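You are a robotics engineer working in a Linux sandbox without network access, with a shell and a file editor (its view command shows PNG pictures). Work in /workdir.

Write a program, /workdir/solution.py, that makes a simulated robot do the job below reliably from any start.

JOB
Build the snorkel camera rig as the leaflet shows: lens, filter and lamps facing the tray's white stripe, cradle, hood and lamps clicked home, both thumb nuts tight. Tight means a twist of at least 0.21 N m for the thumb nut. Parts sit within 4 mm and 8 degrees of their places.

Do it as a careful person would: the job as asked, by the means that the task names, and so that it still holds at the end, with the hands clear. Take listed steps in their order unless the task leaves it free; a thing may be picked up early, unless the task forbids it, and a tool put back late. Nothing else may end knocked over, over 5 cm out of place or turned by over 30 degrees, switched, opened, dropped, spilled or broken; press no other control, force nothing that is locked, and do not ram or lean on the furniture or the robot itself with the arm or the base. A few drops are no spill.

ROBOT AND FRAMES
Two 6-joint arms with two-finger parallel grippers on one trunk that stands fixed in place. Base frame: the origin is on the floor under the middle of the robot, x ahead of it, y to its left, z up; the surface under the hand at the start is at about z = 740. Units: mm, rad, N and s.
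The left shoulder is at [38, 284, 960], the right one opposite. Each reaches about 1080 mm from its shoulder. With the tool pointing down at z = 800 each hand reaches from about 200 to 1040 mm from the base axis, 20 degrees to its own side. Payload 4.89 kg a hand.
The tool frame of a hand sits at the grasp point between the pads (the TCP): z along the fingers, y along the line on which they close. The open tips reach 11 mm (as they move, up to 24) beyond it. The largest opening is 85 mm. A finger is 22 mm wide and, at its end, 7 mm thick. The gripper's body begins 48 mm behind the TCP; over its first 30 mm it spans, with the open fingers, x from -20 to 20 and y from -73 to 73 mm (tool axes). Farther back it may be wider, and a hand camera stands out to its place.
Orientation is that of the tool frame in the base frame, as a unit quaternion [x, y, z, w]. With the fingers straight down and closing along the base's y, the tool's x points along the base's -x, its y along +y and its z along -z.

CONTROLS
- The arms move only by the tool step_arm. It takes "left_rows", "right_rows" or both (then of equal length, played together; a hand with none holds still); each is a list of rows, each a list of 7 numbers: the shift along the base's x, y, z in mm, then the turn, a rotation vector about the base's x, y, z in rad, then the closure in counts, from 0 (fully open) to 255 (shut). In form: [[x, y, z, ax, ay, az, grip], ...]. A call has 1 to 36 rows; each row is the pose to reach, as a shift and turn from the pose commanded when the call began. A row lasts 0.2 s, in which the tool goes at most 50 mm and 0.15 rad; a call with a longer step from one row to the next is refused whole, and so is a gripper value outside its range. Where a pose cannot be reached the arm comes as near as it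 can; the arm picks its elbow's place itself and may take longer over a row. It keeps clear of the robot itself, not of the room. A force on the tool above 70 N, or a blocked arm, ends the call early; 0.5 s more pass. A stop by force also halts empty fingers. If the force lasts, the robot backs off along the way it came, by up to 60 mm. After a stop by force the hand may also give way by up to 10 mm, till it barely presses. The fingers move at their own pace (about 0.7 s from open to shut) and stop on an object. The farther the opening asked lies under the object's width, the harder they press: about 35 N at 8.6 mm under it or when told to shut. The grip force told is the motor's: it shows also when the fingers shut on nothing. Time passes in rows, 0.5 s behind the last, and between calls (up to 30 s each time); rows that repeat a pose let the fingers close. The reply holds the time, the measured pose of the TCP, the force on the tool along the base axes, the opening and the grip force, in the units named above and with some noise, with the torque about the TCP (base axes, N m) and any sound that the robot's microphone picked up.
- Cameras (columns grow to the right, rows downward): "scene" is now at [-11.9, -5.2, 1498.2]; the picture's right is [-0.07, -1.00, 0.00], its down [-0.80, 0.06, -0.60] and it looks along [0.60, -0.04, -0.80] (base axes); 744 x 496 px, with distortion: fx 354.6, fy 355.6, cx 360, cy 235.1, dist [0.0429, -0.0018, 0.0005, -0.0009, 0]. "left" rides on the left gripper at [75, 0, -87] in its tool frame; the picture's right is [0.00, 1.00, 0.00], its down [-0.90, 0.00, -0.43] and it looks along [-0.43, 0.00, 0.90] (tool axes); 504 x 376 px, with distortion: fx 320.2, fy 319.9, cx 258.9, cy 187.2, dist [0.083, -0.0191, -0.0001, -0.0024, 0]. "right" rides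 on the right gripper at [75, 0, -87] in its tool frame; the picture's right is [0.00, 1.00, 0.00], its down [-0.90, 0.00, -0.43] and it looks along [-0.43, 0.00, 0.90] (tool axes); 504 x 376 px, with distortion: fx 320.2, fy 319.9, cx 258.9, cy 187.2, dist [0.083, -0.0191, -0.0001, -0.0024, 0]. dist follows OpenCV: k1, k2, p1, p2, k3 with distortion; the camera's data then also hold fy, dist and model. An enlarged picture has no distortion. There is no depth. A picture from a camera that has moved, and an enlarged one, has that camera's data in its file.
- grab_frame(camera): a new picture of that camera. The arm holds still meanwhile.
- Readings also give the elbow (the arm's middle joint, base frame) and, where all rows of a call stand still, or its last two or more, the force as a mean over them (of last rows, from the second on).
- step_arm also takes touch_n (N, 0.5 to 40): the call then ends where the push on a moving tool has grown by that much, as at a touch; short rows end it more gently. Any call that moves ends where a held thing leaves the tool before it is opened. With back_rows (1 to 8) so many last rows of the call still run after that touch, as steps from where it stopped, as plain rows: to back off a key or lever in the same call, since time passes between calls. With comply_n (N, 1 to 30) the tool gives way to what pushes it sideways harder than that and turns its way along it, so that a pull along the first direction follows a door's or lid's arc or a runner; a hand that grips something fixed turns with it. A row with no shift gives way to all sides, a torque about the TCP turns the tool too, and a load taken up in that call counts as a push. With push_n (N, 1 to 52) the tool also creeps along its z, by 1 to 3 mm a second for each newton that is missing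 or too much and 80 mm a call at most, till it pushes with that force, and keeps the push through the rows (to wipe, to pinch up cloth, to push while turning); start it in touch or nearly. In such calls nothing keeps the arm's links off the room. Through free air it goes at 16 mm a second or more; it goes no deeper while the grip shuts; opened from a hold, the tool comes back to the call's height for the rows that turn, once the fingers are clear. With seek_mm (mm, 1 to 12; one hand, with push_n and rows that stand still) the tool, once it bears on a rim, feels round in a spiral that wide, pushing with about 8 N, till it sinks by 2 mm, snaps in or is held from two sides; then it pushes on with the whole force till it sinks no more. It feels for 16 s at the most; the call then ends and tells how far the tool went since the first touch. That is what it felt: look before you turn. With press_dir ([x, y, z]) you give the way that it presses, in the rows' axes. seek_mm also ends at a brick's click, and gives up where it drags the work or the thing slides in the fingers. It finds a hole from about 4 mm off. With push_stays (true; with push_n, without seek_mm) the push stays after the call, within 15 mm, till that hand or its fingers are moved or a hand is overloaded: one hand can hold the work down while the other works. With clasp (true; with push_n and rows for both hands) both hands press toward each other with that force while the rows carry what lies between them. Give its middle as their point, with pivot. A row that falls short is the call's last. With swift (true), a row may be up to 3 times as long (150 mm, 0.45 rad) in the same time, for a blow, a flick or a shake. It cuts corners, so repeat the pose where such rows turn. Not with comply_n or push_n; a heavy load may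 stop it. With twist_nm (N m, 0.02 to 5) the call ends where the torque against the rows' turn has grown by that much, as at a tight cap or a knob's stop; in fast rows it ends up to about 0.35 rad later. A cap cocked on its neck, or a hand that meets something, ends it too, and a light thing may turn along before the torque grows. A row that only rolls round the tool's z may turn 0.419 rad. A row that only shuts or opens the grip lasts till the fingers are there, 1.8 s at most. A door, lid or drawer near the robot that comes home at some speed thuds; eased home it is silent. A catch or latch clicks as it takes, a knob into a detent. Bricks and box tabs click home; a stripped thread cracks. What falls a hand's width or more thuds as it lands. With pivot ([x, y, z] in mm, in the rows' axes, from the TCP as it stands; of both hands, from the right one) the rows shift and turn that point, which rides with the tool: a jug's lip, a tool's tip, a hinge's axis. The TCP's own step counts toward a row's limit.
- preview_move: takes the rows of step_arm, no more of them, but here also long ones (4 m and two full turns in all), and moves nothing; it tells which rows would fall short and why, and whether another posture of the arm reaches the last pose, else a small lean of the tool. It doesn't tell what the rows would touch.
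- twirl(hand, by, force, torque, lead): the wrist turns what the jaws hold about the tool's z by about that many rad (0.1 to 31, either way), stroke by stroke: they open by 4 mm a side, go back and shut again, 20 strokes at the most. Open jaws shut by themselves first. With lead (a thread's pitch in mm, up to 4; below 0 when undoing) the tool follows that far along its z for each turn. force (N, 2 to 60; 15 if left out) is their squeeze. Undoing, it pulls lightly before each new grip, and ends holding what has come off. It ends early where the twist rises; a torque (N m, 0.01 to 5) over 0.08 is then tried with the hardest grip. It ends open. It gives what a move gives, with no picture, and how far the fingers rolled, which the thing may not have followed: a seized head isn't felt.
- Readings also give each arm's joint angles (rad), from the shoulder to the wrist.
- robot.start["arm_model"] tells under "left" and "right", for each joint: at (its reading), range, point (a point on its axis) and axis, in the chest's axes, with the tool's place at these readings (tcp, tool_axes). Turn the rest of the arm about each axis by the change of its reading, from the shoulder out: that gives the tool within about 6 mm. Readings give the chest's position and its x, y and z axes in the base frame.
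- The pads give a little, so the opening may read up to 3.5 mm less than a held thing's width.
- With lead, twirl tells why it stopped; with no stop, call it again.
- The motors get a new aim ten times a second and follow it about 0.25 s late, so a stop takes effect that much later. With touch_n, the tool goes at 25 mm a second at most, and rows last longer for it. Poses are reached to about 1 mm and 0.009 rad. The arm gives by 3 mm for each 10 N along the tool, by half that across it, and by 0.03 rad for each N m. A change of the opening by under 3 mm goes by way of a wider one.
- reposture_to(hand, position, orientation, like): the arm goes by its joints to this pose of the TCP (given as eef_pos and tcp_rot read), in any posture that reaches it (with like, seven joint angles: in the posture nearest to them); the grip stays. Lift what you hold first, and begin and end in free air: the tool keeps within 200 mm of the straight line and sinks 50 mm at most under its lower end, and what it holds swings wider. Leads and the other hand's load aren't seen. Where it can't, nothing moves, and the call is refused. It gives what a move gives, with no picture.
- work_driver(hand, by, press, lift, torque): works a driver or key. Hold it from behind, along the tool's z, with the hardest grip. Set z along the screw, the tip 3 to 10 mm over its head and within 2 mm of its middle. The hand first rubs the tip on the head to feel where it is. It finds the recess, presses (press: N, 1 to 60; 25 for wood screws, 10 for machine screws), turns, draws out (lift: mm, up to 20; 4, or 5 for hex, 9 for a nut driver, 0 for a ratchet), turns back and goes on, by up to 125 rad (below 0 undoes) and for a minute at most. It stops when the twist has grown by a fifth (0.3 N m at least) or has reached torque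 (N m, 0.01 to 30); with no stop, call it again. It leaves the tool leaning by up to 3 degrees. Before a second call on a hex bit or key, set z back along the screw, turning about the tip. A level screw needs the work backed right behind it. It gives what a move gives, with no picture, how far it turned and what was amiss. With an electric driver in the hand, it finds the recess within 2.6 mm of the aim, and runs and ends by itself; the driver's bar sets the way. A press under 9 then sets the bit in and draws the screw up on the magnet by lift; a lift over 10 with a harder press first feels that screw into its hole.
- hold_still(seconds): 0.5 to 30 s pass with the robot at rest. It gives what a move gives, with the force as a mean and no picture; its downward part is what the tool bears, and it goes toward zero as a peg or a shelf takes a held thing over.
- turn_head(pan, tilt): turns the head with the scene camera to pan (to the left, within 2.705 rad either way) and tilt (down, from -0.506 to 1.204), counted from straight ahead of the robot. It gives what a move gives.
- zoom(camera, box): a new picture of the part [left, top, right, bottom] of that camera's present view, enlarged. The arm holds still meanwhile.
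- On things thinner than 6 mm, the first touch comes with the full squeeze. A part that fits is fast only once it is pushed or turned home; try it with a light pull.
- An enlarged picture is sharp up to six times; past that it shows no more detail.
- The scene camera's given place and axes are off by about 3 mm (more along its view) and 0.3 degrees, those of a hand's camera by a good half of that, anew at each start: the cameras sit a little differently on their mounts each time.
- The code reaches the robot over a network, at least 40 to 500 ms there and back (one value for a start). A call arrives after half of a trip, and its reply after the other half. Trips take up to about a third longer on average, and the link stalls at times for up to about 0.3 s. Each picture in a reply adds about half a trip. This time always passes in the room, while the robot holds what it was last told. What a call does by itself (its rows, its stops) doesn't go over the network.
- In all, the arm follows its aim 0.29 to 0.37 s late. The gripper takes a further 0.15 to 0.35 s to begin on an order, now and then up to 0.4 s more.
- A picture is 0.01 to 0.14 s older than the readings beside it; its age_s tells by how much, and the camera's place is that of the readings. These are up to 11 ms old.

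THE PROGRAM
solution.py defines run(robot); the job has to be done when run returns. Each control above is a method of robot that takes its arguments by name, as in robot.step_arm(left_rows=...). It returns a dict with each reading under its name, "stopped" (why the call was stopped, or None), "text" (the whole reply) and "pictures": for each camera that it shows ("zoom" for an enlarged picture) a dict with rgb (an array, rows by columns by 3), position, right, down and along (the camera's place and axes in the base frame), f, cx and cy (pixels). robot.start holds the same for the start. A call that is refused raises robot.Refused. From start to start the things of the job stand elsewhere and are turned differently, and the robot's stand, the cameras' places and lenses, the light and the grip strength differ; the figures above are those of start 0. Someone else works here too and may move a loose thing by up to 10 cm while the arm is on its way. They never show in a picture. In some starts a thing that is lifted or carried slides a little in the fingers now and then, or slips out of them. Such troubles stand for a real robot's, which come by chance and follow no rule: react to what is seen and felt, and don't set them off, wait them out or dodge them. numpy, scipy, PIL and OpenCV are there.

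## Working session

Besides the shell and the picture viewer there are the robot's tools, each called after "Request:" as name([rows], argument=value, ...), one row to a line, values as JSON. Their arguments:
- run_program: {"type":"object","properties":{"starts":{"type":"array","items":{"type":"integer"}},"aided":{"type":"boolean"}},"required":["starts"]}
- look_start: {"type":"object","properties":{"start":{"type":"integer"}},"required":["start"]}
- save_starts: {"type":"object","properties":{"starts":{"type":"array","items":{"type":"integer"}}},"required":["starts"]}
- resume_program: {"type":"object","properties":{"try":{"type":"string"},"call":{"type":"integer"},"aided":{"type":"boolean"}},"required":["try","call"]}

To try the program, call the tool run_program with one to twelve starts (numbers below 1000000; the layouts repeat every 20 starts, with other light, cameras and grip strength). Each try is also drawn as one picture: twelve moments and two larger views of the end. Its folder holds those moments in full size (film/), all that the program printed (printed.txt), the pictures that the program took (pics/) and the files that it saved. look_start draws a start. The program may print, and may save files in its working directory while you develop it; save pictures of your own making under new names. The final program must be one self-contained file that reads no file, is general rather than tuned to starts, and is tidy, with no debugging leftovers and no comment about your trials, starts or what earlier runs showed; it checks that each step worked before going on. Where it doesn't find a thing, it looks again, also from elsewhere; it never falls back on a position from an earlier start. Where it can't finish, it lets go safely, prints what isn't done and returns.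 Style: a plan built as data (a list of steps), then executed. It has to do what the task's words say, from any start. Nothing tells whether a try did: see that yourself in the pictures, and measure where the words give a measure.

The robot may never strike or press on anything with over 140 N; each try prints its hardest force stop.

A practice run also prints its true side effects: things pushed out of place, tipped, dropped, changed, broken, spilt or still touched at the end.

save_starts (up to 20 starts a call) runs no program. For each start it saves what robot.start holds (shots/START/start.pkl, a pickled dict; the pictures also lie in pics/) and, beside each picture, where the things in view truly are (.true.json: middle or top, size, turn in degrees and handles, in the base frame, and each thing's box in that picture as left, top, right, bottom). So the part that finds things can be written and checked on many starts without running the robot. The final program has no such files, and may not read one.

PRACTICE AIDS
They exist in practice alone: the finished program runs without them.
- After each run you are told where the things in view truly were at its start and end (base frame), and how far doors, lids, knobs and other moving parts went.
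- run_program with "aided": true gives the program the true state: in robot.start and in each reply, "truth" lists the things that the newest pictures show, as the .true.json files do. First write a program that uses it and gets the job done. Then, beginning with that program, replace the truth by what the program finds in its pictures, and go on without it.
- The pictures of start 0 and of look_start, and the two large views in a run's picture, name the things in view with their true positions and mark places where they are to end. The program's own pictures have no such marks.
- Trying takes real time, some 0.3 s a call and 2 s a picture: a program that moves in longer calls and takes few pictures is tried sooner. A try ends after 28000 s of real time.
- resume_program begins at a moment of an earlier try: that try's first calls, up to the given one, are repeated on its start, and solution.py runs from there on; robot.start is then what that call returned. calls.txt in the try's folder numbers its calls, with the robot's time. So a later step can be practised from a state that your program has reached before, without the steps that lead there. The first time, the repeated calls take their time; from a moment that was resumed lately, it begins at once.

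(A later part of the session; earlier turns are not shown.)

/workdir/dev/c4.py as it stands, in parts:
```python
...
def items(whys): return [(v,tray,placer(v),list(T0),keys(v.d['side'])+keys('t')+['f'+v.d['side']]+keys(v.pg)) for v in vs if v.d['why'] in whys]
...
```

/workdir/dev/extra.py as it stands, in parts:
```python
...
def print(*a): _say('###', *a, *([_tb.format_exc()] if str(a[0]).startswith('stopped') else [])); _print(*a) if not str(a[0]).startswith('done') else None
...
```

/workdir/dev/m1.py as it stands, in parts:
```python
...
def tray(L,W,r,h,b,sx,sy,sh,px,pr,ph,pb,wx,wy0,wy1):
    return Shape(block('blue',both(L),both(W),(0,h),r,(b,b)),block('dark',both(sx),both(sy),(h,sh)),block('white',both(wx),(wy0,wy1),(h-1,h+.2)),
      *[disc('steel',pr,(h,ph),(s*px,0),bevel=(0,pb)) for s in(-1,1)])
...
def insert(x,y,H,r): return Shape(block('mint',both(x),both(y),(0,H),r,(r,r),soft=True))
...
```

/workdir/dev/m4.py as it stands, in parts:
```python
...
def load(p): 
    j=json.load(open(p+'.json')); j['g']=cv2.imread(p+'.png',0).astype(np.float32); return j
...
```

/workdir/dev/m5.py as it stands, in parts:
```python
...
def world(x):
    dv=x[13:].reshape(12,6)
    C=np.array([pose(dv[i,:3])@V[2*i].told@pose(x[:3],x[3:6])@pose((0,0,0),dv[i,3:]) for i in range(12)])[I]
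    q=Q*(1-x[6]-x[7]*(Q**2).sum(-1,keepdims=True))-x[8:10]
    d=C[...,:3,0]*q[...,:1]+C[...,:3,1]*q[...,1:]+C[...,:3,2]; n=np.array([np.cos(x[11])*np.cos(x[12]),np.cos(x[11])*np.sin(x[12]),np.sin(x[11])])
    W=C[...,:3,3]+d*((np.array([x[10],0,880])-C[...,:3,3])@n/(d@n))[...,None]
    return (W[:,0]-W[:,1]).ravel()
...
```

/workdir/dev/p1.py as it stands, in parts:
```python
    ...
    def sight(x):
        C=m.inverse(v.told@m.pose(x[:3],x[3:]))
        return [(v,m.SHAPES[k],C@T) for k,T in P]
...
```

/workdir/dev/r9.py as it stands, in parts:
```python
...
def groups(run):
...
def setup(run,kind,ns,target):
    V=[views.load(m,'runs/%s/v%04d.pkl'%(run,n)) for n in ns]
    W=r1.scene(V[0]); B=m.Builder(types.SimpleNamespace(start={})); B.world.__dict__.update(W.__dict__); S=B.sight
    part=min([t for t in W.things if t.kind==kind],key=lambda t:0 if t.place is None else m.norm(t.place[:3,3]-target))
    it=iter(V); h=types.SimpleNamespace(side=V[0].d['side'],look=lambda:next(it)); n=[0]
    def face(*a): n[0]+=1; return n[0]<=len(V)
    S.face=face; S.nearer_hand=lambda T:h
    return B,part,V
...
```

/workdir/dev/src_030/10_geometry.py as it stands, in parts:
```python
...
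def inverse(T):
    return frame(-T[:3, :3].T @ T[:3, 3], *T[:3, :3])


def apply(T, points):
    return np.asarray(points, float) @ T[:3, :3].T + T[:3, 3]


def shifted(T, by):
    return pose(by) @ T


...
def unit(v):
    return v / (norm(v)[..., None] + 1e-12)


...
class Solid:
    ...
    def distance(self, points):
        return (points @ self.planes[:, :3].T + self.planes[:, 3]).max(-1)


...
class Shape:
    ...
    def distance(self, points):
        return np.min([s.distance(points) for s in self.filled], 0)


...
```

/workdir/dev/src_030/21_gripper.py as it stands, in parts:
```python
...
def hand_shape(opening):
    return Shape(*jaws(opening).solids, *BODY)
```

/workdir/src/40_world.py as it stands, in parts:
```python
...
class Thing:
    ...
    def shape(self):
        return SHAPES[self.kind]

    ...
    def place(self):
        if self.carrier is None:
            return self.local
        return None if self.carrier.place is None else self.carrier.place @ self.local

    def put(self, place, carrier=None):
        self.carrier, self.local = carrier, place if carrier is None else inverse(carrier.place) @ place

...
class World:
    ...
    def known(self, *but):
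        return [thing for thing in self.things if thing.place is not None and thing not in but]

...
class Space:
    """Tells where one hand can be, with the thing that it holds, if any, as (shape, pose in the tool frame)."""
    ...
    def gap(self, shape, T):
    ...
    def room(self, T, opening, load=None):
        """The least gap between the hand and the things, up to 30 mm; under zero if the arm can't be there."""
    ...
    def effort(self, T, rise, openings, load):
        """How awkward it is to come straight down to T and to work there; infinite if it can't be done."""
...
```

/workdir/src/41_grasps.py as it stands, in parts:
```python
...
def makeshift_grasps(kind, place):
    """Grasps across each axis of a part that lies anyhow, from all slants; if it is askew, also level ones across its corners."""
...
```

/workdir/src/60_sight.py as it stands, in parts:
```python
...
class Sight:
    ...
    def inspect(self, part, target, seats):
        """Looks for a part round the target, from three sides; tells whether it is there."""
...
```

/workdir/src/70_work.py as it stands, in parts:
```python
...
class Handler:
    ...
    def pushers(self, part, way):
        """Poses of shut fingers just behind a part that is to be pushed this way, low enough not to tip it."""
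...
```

```bash
cd /workdir; export OMP_NUM_THREADS=1 OPENBLAS_NUM_THREADS=1; cat src/21_gripper.py; cat > /tmp/t4.py <<'EOF'
import sys,pickle; sys.path.insert(0,'dev')
import r9,numpy as np
m=r9.m; np.set_printoptions(suppress=True,precision=2)
for kind,ns,target in r9.groups('032_start4'):
    if ns[0] not in (135,591): continue
    B,part,V=r9.setup('032_start4',kind,ns,target); B.sight.inspect(part,target,[])
    G=m.makeshift_grasps(kind,part.place); tr=m.inverse(B.world.tray.place); print(kind,len(G))
    sp=m.Space('left',B.world,part)
    for g in G:
        T=part.place@g.tool; L=tr@T
        gaps={t.kind:round(float(m.hand_shape(round(g.opening)).distance(m.apply(m.inverse(T)@t.place,t.shape.cloud)).min()),1) for t in B.world.known(part)}
        print('w %.1f open %.1f'%(g.width,g.opening),L[:3,3],'y',L[:3,1],'z',L[:3,2],{k:v for k,v in gaps.items() if v<2},'%.1f'%sp.effort(T,0,[g.opening],None))
    if kind=='filter':
        for s in (1,-1):
            way=m.unit(s*part.place[:3,0]*(1,1,0))
            for T in B.pushers(part,way):
                gaps={t.kind:round(float(m.hand_shape(0).distance(m.apply(m.inverse(T)@t.place,t.shape.cloud)).min()),1) for t in B.world.known(part)}
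                L=tr@T; print('push',L[:3,3],'y',L[:3,1],'z',L[:3,2],{k:v for k,v in gaps.items() if v<2})
EOF
python /tmp/t4.py | cut -c1-170 | awk 'NR<=24 || /^filter/ {f=0} /^filter/{g=NR} NR<=24 || (g && (NR-g)<14) || /^push/' | head -70
```

```text
# ----------------------------------------------------------------------------
# The robot: a hand in its tool frame, and an arm
# ----------------------------------------------------------------------------

LENS_MOUNT = frame((75, 0, -87.5), Y, unit(np.array([-0.9028, 0, -0.43])), unit(np.array([-0.43, 0, 0.9028])))
LENS_BOX = Solid(apply(LENS_MOUNT, grid(both(19), both(18), (-32, -0.5))), "hand")
BODY = [LENS_BOX, block("hand", (-56, -28), both(19), (-130, -79)), disc("hand", 41, (-205, -100))]


def fingertip(opening):
    """How far the tips reach beyond the TCP at this opening."""
    return np.sqrt(57.15 ** 2 - (opening / 2 - 5.2) ** 2) - 32.6


def pad(opening, side, layers=((0, 1.55), (1.55, 6.67))):
    """The end of one finger, exactly: rubber on a plate, its tip's corners rounded."""
    tip = fingertip(opening)
    rim = [(s * (6.1 + 4.9 * np.cos(a)), tip - 4.9 + 4.9 * np.sin(a)) for s in (-1, 1) for a in np.linspace(0, np.pi / 2, 5)]
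    rim += [(x, tip - 37.6) for x in both(11)]
    return Shape(*[Solid(np.array([(x, side * (opening / 2 + y), z) for x, z in rim for y in layer]), "hand")
                   for layer in layers])


@lru_cache(None)
def jaws(opening):
    inner, tip = opening / 2, fingertip(opening)
    link = [(inner + 2, tip - 38), (inner + 30, tip - 45), (72, 0.37 * (85 - opening) - 98), (8, -95)]
    solids = [block("hand", both(20), both(40), (-100, -48))]
    for s in (-1, 1):
        solids += [*pad(opening, s, [(0, 7.5)]).solids,
                   block("hand", both(9), sorted((s * (inner + 7), s * (inner + 14))), (tip - 42, tip - 7)),
                   Solid(np.array([(x, s * y, z) for x in both(19.5) for y, z in link]), "hand")]
    return Shape(*solids)


@lru_cache(None)
def hand_shape(opening):
    return Shape(*jaws(opening).solids, *BODY)
insert 198
w 40.2 open 46.2 [21.21 -4.26 58.5 ] y [-0.    0.83  0.56] z [ 0.7   0.4  -0.59] {'tray': -9.2, 'cradle': -3.4, 'camera': -0.3} inf
w 40.2 open 46.2 [21.21 -4.26 58.5 ] y [-0.    0.83  0.56] z [ 0.7   0.4  -0.59] {'tray': -9.2, 'cradle': -3.4, 'camera': -0.3} inf
w 40.2 open 46.2 [21.21 -4.26 58.5 ] y [-0.    0.83  0.56] z [ 0.7   0.4  -0.59] {'tray': -9.2, 'cradle': -3.4, 'camera': -0.3} inf
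w 40.2 open 46.2 [24.45 -5.08 59.74] y [-0.    0.83  0.56] z [ 0.49  0.48 -0.72] {'cradle': -3.4, 'camera': -0.2} inf
w 40.2 open 46.2 [24.45 -5.08 59.74] y [-0.    0.83  0.56] z [ 0.49  0.48 -0.72] {'cradle': -3.4, 'camera': -0.2} inf
w 40.2 open 46.2 [24.45 -5.08 59.74] y [-0.    0.83  0.56] z [ 0.49  0.48 -0.72] {'cradle': -3.4, 'camera': -0.2} inf
w 40.2 open 46.2 [28.21 -5.25 60.01] y [-0.    0.83  0.56] z [ 0.25  0.54 -0.8 ] {'cradle': -3.4, 'camera': -0.3} inf
w 40.2 open 46.2 [28.21 -5.25 60.01] y [-0.    0.83  0.56] z [ 0.25  0.54 -0.8 ] {'cradle': -3.4, 'camera': -0.3} inf
w 40.2 open 46.2 [28.21 -5.25 60.01] y [-0.    0.83  0.56] z [ 0.25  0.54 -0.8 ] {'cradle': -3.4, 'camera': -0.3} inf
w 8.0 open 14.0 [32.26 -6.61 62.06] y [-1.   -0.01  0.  ] z [-0.01  0.56 -0.83] {'cradle': -0.5, 'camera': -3.1} inf
w 8.0 open 14.0 [ 32.28 -14.97  56.47] y [-1.   -0.01  0.  ] z [-0.01  0.56 -0.83] {'cradle': -1.7, 'camera': -3.7} inf
w 8.0 open 14.0 [32.24  1.74 67.65] y [-1.   -0.01  0.  ] z [-0.01  0.56 -0.83] {'camera': -3.2} inf
w 8.0 open 14.0 [32.25 -2.51 64.09] y [-1.   -0.01  0.  ] z [-0.01  0.32 -0.95] {'cradle': 0.7, 'camera': -2.6} inf
w 8.0 open 14.0 [ 32.27 -10.86  58.5 ] y [-1.   -0.01  0.  ] z [-0.01  0.32 -0.95] {'cradle': -1.7, 'camera': -3.7} inf
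w 8.0 open 14.0 [32.23  5.84 69.67] y [-1.   -0.01  0.  ] z [-0.01  0.32 -0.95] {'camera': -3.2} inf
w 8.0 open 14.0 [32.23  1.98 64.98] y [-1.   -0.01  0.  ] z [-0.01  0.07 -1.  ] {'camera': -3.2} inf
w 8.0 open 14.0 [32.25 -6.37 59.39] y [-1.   -0.01  0.  ] z [-0.01  0.07 -1.  ] {'cradle': -1.7, 'camera': -3.1} inf
w 8.0 open 14.0 [32.21 10.33 70.57] y [-1.   -0.01  0.  ] z [-0.01  0.07 -1.  ] {'camera': -3.2} inf
w 8.0 open 14.0 [32.2   6.55 64.69] y [-1.   -0.01  0.  ] z [-0.   -0.19 -0.98] {'cradle': 1.5, 'camera': -3.2} inf
w 8.0 open 14.0 [32.22 -1.8  59.1 ] y [-1.   -0.01  0.  ] z [-0.   -0.19 -0.98] {'cradle': -1.7, 'camera': -3.7} inf
w 8.0 open 14.0 [32.18 14.9  70.27] y [-1.   -0.01  0.  ] z [-0.   -0.19 -0.98] {'camera': -2.7} inf
w 8.0 open 14.0 [32.17 10.89 63.22] y [-1.   -0.01  0.  ] z [-0.   -0.44 -0.9 ] {'cradle': -0.0, 'camera': -3.2} inf
w 8.0 open 14.0 [32.19  2.53 57.63] y [-1.   -0.01  0.  ] z [-0.   -0.44 -0.9 ] {'cradle': -1.7, 'camera': -3.7} inf
filter 108
w 57.7 open 63.7 [ 81.19 -15.67  29.22] y [-0.99  0.17  0.  ] z [ 0.14  0.86 -0.49] {'tray': -1.7, 'cradle': -3.5, 'insert': -1.1} inf
w 57.7 open 63.7 [ 81.19 -15.67  29.22] y [-0.99  0.17  0.  ] z [ 0.14  0.86 -0.49] {'tray': -1.7, 'cradle': -3.5, 'insert': -1.1} inf
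w 57.7 open 63.7 [ 81.19 -15.67  29.22] y [-0.99  0.17  0.  ] z [ 0.14  0.86 -0.49] {'tray': -1.7, 'cradle': -3.5, 'insert': -1.1} inf
w 57.7 open 63.7 [ 81.53 -13.74  31.3 ] y [-0.99  0.17  0.  ] z [ 0.12  0.7  -0.7 ] {'tray': -1.3, 'cradle': -3.5, 'camera': 0.2, 'insert': -1.6} inf
w 57.7 open 63.7 [ 81.53 -13.74  31.3 ] y [-0.99  0.17  0.  ] z [ 0.12  0.7  -0.7 ] {'tray': -1.3, 'cradle': -3.5, 'camera': 0.2, 'insert': -1.6} inf
w 57.7 open 63.7 [ 81.53 -13.74  31.3 ] y [-0.99  0.17  0.  ] z [ 0.12  0.7  -0.7 ] {'tray': -1.3, 'cradle': -3.5, 'camera': 0.2, 'insert': -1.6} inf
w 57.7 open 63.7 [ 81.96 -11.21  32.32] y [-0.99  0.17  0.  ] z [ 0.08  0.5  -0.86] {'tray': -1.6, 'cradle': -3.4, 'camera': -1.9, 'insert': -1.8} inf
w 57.7 open 63.7 [ 81.96 -11.21  32.32] y [-0.99  0.17  0.  ] z [ 0.08  0.5  -0.86] {'tray': -1.6, 'cradle': -3.4, 'camera': -1.9, 'insert': -1.8} inf
w 57.7 open 63.7 [ 81.96 -11.21  32.32] y [-0.99  0.17  0.  ] z [ 0.08  0.5  -0.86] {'tray': -1.6, 'cradle': -3.4, 'camera': -1.9, 'insert': -1.8} inf
w 57.7 open 63.7 [82.46 -8.27 32.32] y [-0.99  0.17  0.  ] z [ 0.04  0.26 -0.96] {'tray': -2.3, 'cradle': -3.4, 'camera': -3.3, 'insert': -7.3} inf
w 57.7 open 63.7 [82.46 -8.27 32.32] y [-0.99  0.17  0.  ] z [ 0.04  0.26 -0.96] {'tray': -2.3, 'cradle': -3.4, 'camera': -3.3, 'insert': -7.3} inf
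w 57.7 open 63.7 [82.46 -8.27 32.32] y [-0.99  0.17  0.  ] z [ 0.04  0.26 -0.96] {'tray': -2.3, 'cradle': -3.4, 'camera': -3.3, 'insert': -7.3} inf
w 39.0 open 45.0 [82.99 -5.14 34.66] y [0.17 0.99 0.01] z [-0.    0.01 -1.  ] {'tray': -9.4} inf
push [89.4  32.95 38.51] y [ 0.99 -0.17  0.  ] z [ 0.  0. -1.] {'tray': -1.3}
push [88.3  26.48 39.42] y [ 0.99 -0.17  0.  ] z [ 0.06  0.34 -0.94] {'tray': -19.2}
push [90.19 37.58 39.42] y [ 0.99 -0.17  0.  ] z [-0.06 -0.34 -0.94] {'tray': 0.2}
push [87.43 21.37 38.2 ] y [ 0.99 -0.17  0.  ] z [ 0.1  0.6 -0.8] {'tray': -12.5, 'insert': 0.0}
push [88.82 29.5  38.51] y [0.17 0.99 0.  ] z [ 0.  0. -1.] {'tray': -3.3}
push [97.04 28.1  39.42] y [0.17 0.99 0.  ] z [-0.34  0.06 -0.94] {'tray': -19.5}
push [80.6  30.9  39.42] y [0.17 0.99 0.  ] z [ 0.34 -0.06 -0.94] {'tray': 0.3}
push [104.41  33.44  38.2 ] y [0.17 0.99 0.  ] z [-0.6  0.1 -0.8] {'tray': -15.1}
push [89.4  32.95 38.51] y [-0.99  0.17  0.  ] z [ 0.  0. -1.] {'tray': -1.3}
push [90.19 37.58 39.42] y [-0.99  0.17  0.  ] z [-0.06 -0.34 -0.94] {'tray': 0.2}
push [88.3  26.48 39.42] y [-0.99  0.17  0.  ] z [ 0.06  0.34 -0.94] {'tray': -19.2}
push [90.13 37.21 38.2 ] y [-0.99  0.17  0.  ] z [-0.1 -0.6 -0.8] {'tray': 0.1}
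push [88.82 29.5  38.51] y [-0.17 -0.99  0.  ] z [ 0.  0. -1.] {'tray': -3.3}
push [80.6  30.9  39.42] y [-0.17 -0.99  0.  ] z [ 0.34 -0.06 -0.94] {'tray': 0.3}
push [97.04 28.1  39.42] y [-0.17 -0.99  0.  ] z [-0.34  0.06 -0.94] {'tray': -19.5}
push [75.4  38.38 38.2 ] y [-0.17 -0.99  0.  ] z [ 0.6 -0.1 -0.8] {'tray': 0.1, 'camera': 1.0, 'insert': -11.1}
push [ 76.48 -42.98  38.51] y [-0.99  0.17  0.  ] z [ 0.  0. -1.] {'tray': -0.1}
push [ 77.58 -36.51  39.42] y [-0.99  0.17  0.  ] z [-0.06 -0.34 -0.94] {'tray': -10.6}
push [ 75.7  -47.61  39.42] y [-0.99  0.17  0.  ] z [ 0.06  0.34 -0.94] {'tray': 1.3}
push [ 78.45 -31.4   38.2 ] y [-0.99  0.17  0.  ] z [-0.1 -0.6 -0.8] {'tray': -19.0, 'insert': -2.4}
push [ 77.07 -39.53  38.51] y [-0.17 -0.99  0.  ] z [ 0.  0. -1.] {'tray': -0.1}
push [ 68.85 -38.13  39.42] y [-0.17 -0.99  0.  ] z [ 0.34 -0.06 -0.94] {'tray': -0.1}
push [ 85.29 -40.93  39.42] y [-0.17 -0.99  0.  ] z [-0.34  0.06 -0.94] {'tray': -16.7}
push [ 61.48 -43.47  38.2 ] y [-0.17 -0.99  0.  ] z [ 0.6 -0.1 -0.8] {'tray': -0.1, 'camera': 0.5, 'insert': -7.7}
push [ 76.48 -42.98  38.51] y [ 0.99 -0.17  0.  ] z [ 0.  0. -1.] {'tray': -0.1}
push [ 75.7  -47.61  39.42] y [ 0.99 -0.17  0.  ] z [ 0.06  0.34 -0.94] {'tray': 1.3}
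push [ 77.58 -36.51  39.42] y [ 0.99 -0.17  0.  ] z [-0.06 -0.34 -0.94] {'tray': -10.6}
push [ 75.76 -47.24  38.2 ] y [ 0.99 -0.17  0.  ] z [ 0.1  0.6 -0.8] {'tray': 0.0}
push [ 77.07 -39.53  38.51] y [0.17 0.99 0.  ] z [ 0.  0. -1.] {'tray': -0.1}
push [ 85.29 -40.93  39.42] y [0.17 0.99 0.  ] z [-0.34  0.06 -0.94] {'tray': -16.7}
push [ 68.85 -38.13  39.42] y [0.17 0.99 0.  ] z [ 0.34 -0.06 -0.94] {'tray': -0.1}
push [ 90.49 -48.4   38.2 ] y [0.17 0.99 0.  ] z [-0.6  0.1 -0.8] {'tray': -6.7}
```

```bash
cd /workdir; export OMP_NUM_THREADS=1 OPENBLAS_NUM_THREADS=1; cat > /tmp/t4.py <<'EOF'
import sys,pickle,os; sys.path.insert(0,'dev')
import r9,numpy as np
m=r9.m; np.set_printoptions(suppress=True,precision=2)
for kind,ns,target in r9.groups('032_start4'):
    if ns[0] not in (135,591): continue
    B,part,V=r9.setup('032_start4',kind,ns,target)
    f='/tmp/pp%d.pkl'%ns[0]
    if not os.path.exists(f): B.sight.inspect(part,target,[]); pickle.dump(part.place,open(f,'wb'))
    part.put(pickle.load(open(f,'rb'))); part.upset=True
    G=m.makeshift_grasps(kind,part.place); tr=m.inverse(B.world.tray.place); print(kind,len(G))
    sp={s:m.Space(s,B.world,part) for s in m.SIDES}; seen=set()
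    for g in G:
        T=part.place@g.tool; L=tr@T
        if abs(L[1,1])<.9 or abs(L[2,1])>.1 or tuple(L.round().flat) in seen: continue
        seen.add(tuple(L.round().flat))
        gaps={t.kind:round(float(m.hand_shape(round(g.opening)).distance(m.apply(m.inverse(T)@t.place,t.shape.cloud)).min()),1) for t in B.world.known(part)}
        print('w %.1f open %.1f'%(g.width,g.opening),L[:3,3],'y',L[:3,1],'z',L[:3,2],{k:v for k,v in gaps.items() if v<2},['%.1f'%s.effort(T,0,[g.opening],None) for s in sp.values()])
    if kind=='filter':
        for s in (1,-1):
            way=m.unit(s*part.place[:3,0]*(1,1,0))
            print([round(sp['left'].gap(part.shape,m.shifted(part.place,d*way)),1) for d in range(0,101,20)])
            for T in B.pushers(part,way):
              for S in sp.values():
                e=S.effort(T,0,[0],None)
                if S.room(T,0)>0: print('push',S.side,(tr@T)[:3,2],e,[round(S.room(m.shifted(T,d*way),0),1) for d in range(0,101,20)])
EOF
python /tmp/t4.py | cut -c1-170 | head -70
```

```text
insert 198
w 48.9 open 55.5 [19.88  3.09 54.56] y [-0.  1. -0.] z [ 0.87  0.   -0.5 ] {'tray': -39.8, 'camera': -3.0} ['inf', 'inf']
w 48.9 open 55.5 [22.13  3.1  57.49] y [-0.  1. -0.] z [ 0.71  0.   -0.71] {'tray': -18.6} ['inf', 'inf']
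w 48.9 open 55.5 [25.06  3.11 59.74] y [-0.  1. -0.] z [ 0.5   0.   -0.87] {'tray': -4.1} ['inf', 'inf']
w 48.9 open 55.5 [28.47  3.13 61.16] y [-0.  1. -0.] z [ 0.26  0.   -0.97] {} ['1.8', '2.1']
w 48.9 open 55.5 [44.39  3.19 54.56] y [ 0. -1.  0.] z [-0.87 -0.   -0.5 ] {'tray': -18.7} ['inf', 'inf']
w 48.9 open 55.5 [42.14  3.18 57.49] y [ 0. -1.  0.] z [-0.71 -0.   -0.71] {'tray': -25.2} ['inf', 'inf']
w 48.9 open 55.5 [39.21  3.17 59.74] y [ 0. -1.  0.] z [-0.5  -0.   -0.87] {'tray': -26.9} ['inf', 'inf']
w 48.9 open 55.5 [35.8   3.16 61.16] y [ 0. -1.  0.] z [-0.26 -0.   -0.97] {'tray': -2.7} ['inf', 'inf']
w 48.9 open 55.5 [32.14  3.14 61.64] y [ 0. -1.  0.] z [ 0. -0. -1.] {'tray': -15.4} ['inf', 'inf']
w 48.9 open 55.5 [28.47  3.13 61.16] y [ 0. -1.  0.] z [ 0.26  0.   -0.97] {} ['1.9', '2.0']
w 48.9 open 55.5 [25.06  3.11 59.74] y [ 0. -1.  0.] z [ 0.5   0.   -0.87] {} ['1.9', '2.3']
w 48.9 open 55.5 [22.13  3.1  57.49] y [ 0. -1.  0.] z [ 0.71  0.   -0.71] {'tray': -18.6} ['inf', 'inf']
w 48.9 open 55.5 [19.88  3.09 54.56] y [ 0. -1.  0.] z [ 0.87  0.   -0.5 ] {'tray': -39.8, 'camera': -3.0} ['inf', 'inf']
w 48.9 open 55.5 [32.14  3.14 61.64] y [-0.  1. -0.] z [ 0. -0. -1.] {} ['1.9', '2.0']
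w 48.9 open 55.5 [35.8   3.16 61.16] y [-0.  1. -0.] z [-0.26 -0.   -0.97] {'tray': -6.1} ['inf', 'inf']
w 48.9 open 55.5 [39.21  3.17 59.74] y [-0.  1. -0.] z [-0.5  -0.   -0.87] {'tray': -26.9} ['inf', 'inf']
w 48.9 open 55.5 [42.14  3.18 57.49] y [-0.  1. -0.] z [-0.71 -0.   -0.71] {'tray': -25.2} ['inf', 'inf']
w 48.9 open 55.5 [44.39  3.19 54.56] y [-0.  1. -0.] z [-0.87 -0.   -0.5 ] {'tray': -18.7} ['inf', 'inf']
filter 108
w 39.0 open 45.0 [82.99 -5.14 34.66] y [0.17 0.99 0.01] z [-0.    0.01 -1.  ] {'tray': -9.4} ['inf', 'inf']
w 39.0 open 45.0 [97.21 -7.56 34.66] y [0.17 0.99 0.01] z [-0.    0.01 -1.  ] {'tray': -22.7} ['inf', 'inf']
w 39.0 open 45.0 [68.77 -2.72 34.66] y [0.17 0.99 0.01] z [-0.    0.01 -1.  ] {'tray': -10.6} ['inf', 'inf']
w 39.0 open 45.0 [87.   -5.83 35.58] y [0.17 0.99 0.01] z [-0.26  0.05 -0.96] {'tray': -30.8} ['inf', 'inf']
w 39.0 open 45.0 [101.22  -8.25  35.58] y [0.17 0.99 0.01] z [-0.26  0.05 -0.96] {'tray': -23.0} ['inf', 'inf']
w 39.0 open 45.0 [72.78 -3.41 35.58] y [0.17 0.99 0.01] z [-0.26  0.05 -0.96] {'tray': -29.9} ['inf', 'inf']
w 39.0 open 45.0 [90.73 -6.46 35.24] y [0.17 0.99 0.01] z [-0.5   0.09 -0.86] {'tray': -16.0} ['inf', 'inf']
w 39.0 open 45.0 [104.96  -8.88  35.24] y [0.17 0.99 0.01] z [-0.5   0.09 -0.86] {'tray': -5.6} ['inf', 'inf']
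w 39.0 open 45.0 [76.51 -4.04 35.24] y [0.17 0.99 0.01] z [-0.5   0.09 -0.86] {'tray': -19.9} ['inf', 'inf']
w 39.0 open 45.0 [93.94 -7.   33.69] y [0.17 0.99 0.01] z [-0.7   0.12 -0.7 ] {'tray': -10.5} ['inf', 'inf']
w 39.0 open 45.0 [108.16  -9.42  33.69] y [0.17 0.99 0.01] z [-0.7   0.12 -0.7 ] {'tray': -10.1} ['inf', 'inf']
w 39.0 open 45.0 [79.72 -4.58 33.69] y [0.17 0.99 0.01] z [-0.7   0.12 -0.7 ] {'tray': -14.2} ['inf', 'inf']
w 39.0 open 45.0 [96.39 -7.4  30.91] y [0.17 0.99 0.01] z [-0.86  0.15 -0.5 ] {'tray': -1.7} ['inf', 'inf']
w 39.0 open 45.0 [110.61  -9.82  30.91] y [0.17 0.99 0.01] z [-0.86  0.15 -0.5 ] {'tray': -2.0} ['inf', 'inf']
w 39.0 open 45.0 [82.17 -4.98 30.91] y [0.17 0.99 0.01] z [-0.86  0.15 -0.5 ] {'tray': -9.3} ['inf', 'inf']
w 39.0 open 45.0 [82.99 -5.14 34.66] y [-0.17 -0.99 -0.01] z [-0.    0.01 -1.  ] {'tray': -9.4} ['inf', 'inf']
w 39.0 open 45.0 [97.21 -7.56 34.66] y [-0.17 -0.99 -0.01] z [-0.    0.01 -1.  ] {'tray': -22.7} ['inf', 'inf']
w 39.0 open 45.0 [68.77 -2.72 34.66] y [-0.17 -0.99 -0.01] z [-0.    0.01 -1.  ] {'tray': -1.6} ['inf', 'inf']
w 39.0 open 45.0 [78.97 -4.46 35.56] y [-0.17 -0.99 -0.01] z [ 0.25 -0.04 -0.97] {'tray': -7.0} ['inf', 'inf']
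w 39.0 open 45.0 [93.19 -6.88 35.56] y [-0.17 -0.99 -0.01] z [ 0.25 -0.04 -0.97] {'tray': -1.7} ['inf', 'inf']
w 39.0 open 45.0 [64.75 -2.04 35.56] y [-0.17 -0.99 -0.01] z [ 0.25 -0.04 -0.97] {'tray': -10.6} ['inf', 'inf']
w 39.0 open 45.0 [75.23 -3.82 35.28] y [-0.17 -0.99 -0.01] z [ 0.49 -0.08 -0.87] {'tray': -1.0, 'insert': -1.2} ['inf', 'inf']
w 39.0 open 45.0 [89.45 -6.24 35.28] y [-0.17 -0.99 -0.01] z [ 0.49 -0.08 -0.87] {'tray': -10.5} ['inf', 'inf']
w 39.0 open 45.0 [61.01 -1.4  35.28] y [-0.17 -0.99 -0.01] z [ 0.49 -0.08 -0.87] {'tray': -1.3, 'cradle': 1.9, 'camera': 1.4, 'insert': -2.2} ['inf', 'inf']
w 39.0 open 45.0 [72.   -3.27 33.76] y [-0.17 -0.99 -0.01] z [ 0.69 -0.11 -0.71] {'tray': -1.2, 'cradle': 0.8, 'camera': -10.0, 'insert': -8.9} ['inf', 'inf']
w 39.0 open 45.0 [86.23 -5.69 33.76] y [-0.17 -0.99 -0.01] z [ 0.69 -0.11 -0.71] {'tray': -1.4, 'camera': -10.5, 'insert': -7.9} ['inf', 'inf']
w 39.0 open 45.0 [57.78 -0.85 33.76] y [-0.17 -0.99 -0.01] z [ 0.69 -0.11 -0.71] {'tray': -1.2, 'cradle': -1.1, 'camera': -8.4, 'insert': -2.7} ['inf', 'inf']
w 39.0 open 45.0 [69.53 -2.83 31.01] y [-0.17 -0.99 -0.01] z [ 0.85 -0.14 -0.5 ] {'tray': -6.3, 'cradle': -11.2, 'camera': -19.9, 'insert': -7.5} ['inf', 'inf']
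w 39.0 open 45.0 [83.75 -5.25 31.01] y [-0.17 -0.99 -0.01] z [ 0.85 -0.14 -0.5 ] {'tray': -2.0, 'cradle': -10.9, 'camera': -18.6, 'insert': -19.2} ['inf', 'inf']
w 39.0 open 45.0 [55.31 -0.41 31.01] y [-0.17 -0.99 -0.01] z [ 0.85 -0.14 -0.5 ] {'tray': -14.1, 'cradle': -8.3, 'camera': -19.8, 'insert': -2.7} ['inf', 'inf']
w 39.0 open 45.0 [96.39 -7.4  30.91] y [-0.17 -0.99 -0.01] z [-0.86  0.15 -0.5 ] {'tray': -1.7} ['inf', 'inf']
w 39.0 open 45.0 [110.61  -9.82  30.91] y [-0.17 -0.99 -0.01] z [-0.86  0.15 -0.5 ] {'tray': -2.0} ['inf', 'inf']
w 39.0 open 45.0 [82.17 -4.98 30.91] y [-0.17 -0.99 -0.01] z [-0.86  0.15 -0.5 ] {'tray': -4.8} ['inf', 'inf']
w 39.0 open 45.0 [93.94 -7.   33.69] y [-0.17 -0.99 -0.01] z [-0.7   0.12 -0.7 ] {'tray': -6.4} ['inf', 'inf']
w 39.0 open 45.0 [108.16  -9.42  33.69] y [-0.17 -0.99 -0.01] z [-0.7   0.12 -0.7 ] {'tray': -1.9} ['inf', 'inf']
w 39.0 open 45.0 [79.72 -4.58 33.69] y [-0.17 -0.99 -0.01] z [-0.7   0.12 -0.7 ] {'tray': -14.2} ['inf', 'inf']
w 39.0 open 45.0 [90.73 -6.46 35.24] y [-0.17 -0.99 -0.01] z [-0.5   0.09 -0.86] {'tray': -16.0} ['inf', 'inf']
w 39.0 open 45.0 [104.96  -8.88  35.24] y [-0.17 -0.99 -0.01] z [-0.5   0.09 -0.86] {'tray': -10.7} ['inf', 'inf']
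w 39.0 open 45.0 [76.51 -4.04 35.24] y [-0.17 -0.99 -0.01] z [-0.5   0.09 -0.86] {'tray': -19.9} ['inf', 'inf']
w 39.0 open 45.0 [87.   -5.83 35.58] y [-0.17 -0.99 -0.01] z [-0.26  0.05 -0.96] {'tray': -30.8} ['inf', 'inf']
w 39.0 open 45.0 [101.22  -8.25  35.58] y [-0.17 -0.99 -0.01] z [-0.26  0.05 -0.96] {'tray': -23.0} ['inf', 'inf']
w 39.0 open 45.0 [72.78 -3.41 35.58] y [-0.17 -0.99 -0.01] z [-0.26  0.05 -0.96] {'tray': -29.9} ['inf', 'inf']
w 39.0 open 45.0 [69.53 -2.83 31.01] y [0.17 0.99 0.01] z [ 0.85 -0.14 -0.5 ] {'tray': -13.8, 'cradle': -4.7, 'camera': -19.9, 'insert': -7.5} ['inf', 'inf']
w 39.0 open 45.0 [83.75 -5.25 31.01] y [0.17 0.99 0.01] z [ 0.85 -0.14 -0.5 ] {'tray': -14.5, 'cradle': -14.0, 'camera': -18.6, 'insert': -19.2} ['inf', 'inf']
w 39.0 open 45.0 [55.31 -0.41 31.01] y [0.17 0.99 0.01] z [ 0.85 -0.14 -0.5 ] {'tray': -14.7, 'cradle': -5.7, 'camera': -19.8, 'insert': -2.7} ['inf', 'inf']
w 39.0 open 45.0 [72.   -3.27 33.76] y [0.17 0.99 0.01] z [ 0.69 -0.11 -0.71] {'tray': -1.2, 'cradle': 0.8, 'camera': -6.8, 'insert': -8.9} ['inf', 'inf']
w 39.0 open 45.0 [86.23 -5.69 33.76] y [0.17 0.99 0.01] z [ 0.69 -0.11 -0.71] {'tray': -1.4, 'cradle': -9.0, 'camera': -10.3, 'insert': -7.9} ['inf', 'inf']
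w 39.0 open 45.0 [57.78 -0.85 33.76] y [0.17 0.99 0.01] z [ 0.69 -0.11 -0.71] {'tray': -1.2, 'cradle': -1.1, 'camera': -8.3, 'insert': -2.7} ['inf', 'inf']
w 39.0 open 45.0 [75.23 -3.82 35.28] y [0.17 0.99 0.01] z [ 0.49 -0.08 -0.87] {'tray': -1.0, 'insert': -1.2} ['inf', 'inf']
w 39.0 open 45.0 [89.45 -6.24 35.28] y [0.17 0.99 0.01] z [ 0.49 -0.08 -0.87] {'tray': -1.5, 'camera': -4.1} ['inf', 'inf']
```

```bash
cd /workdir && ls && wc -l src/*.py
```

```text
dev
pics
runs
shots
solution.py
src
start0
   253 src/10_geometry.py
    67 src/20_parts.py
    38 src/21_gripper.py
    37 src/22_arm.py
   194 src/30_fit.py
   207 src/31_paint.py
   229 src/40_world.py
    93 src/41_grasps.py
   177 src/50_hand.py
   325 src/60_sight.py
   266 src/70_work.py
   190 src/75_build.py
    35 src/80_plan.py
  2111 total
```

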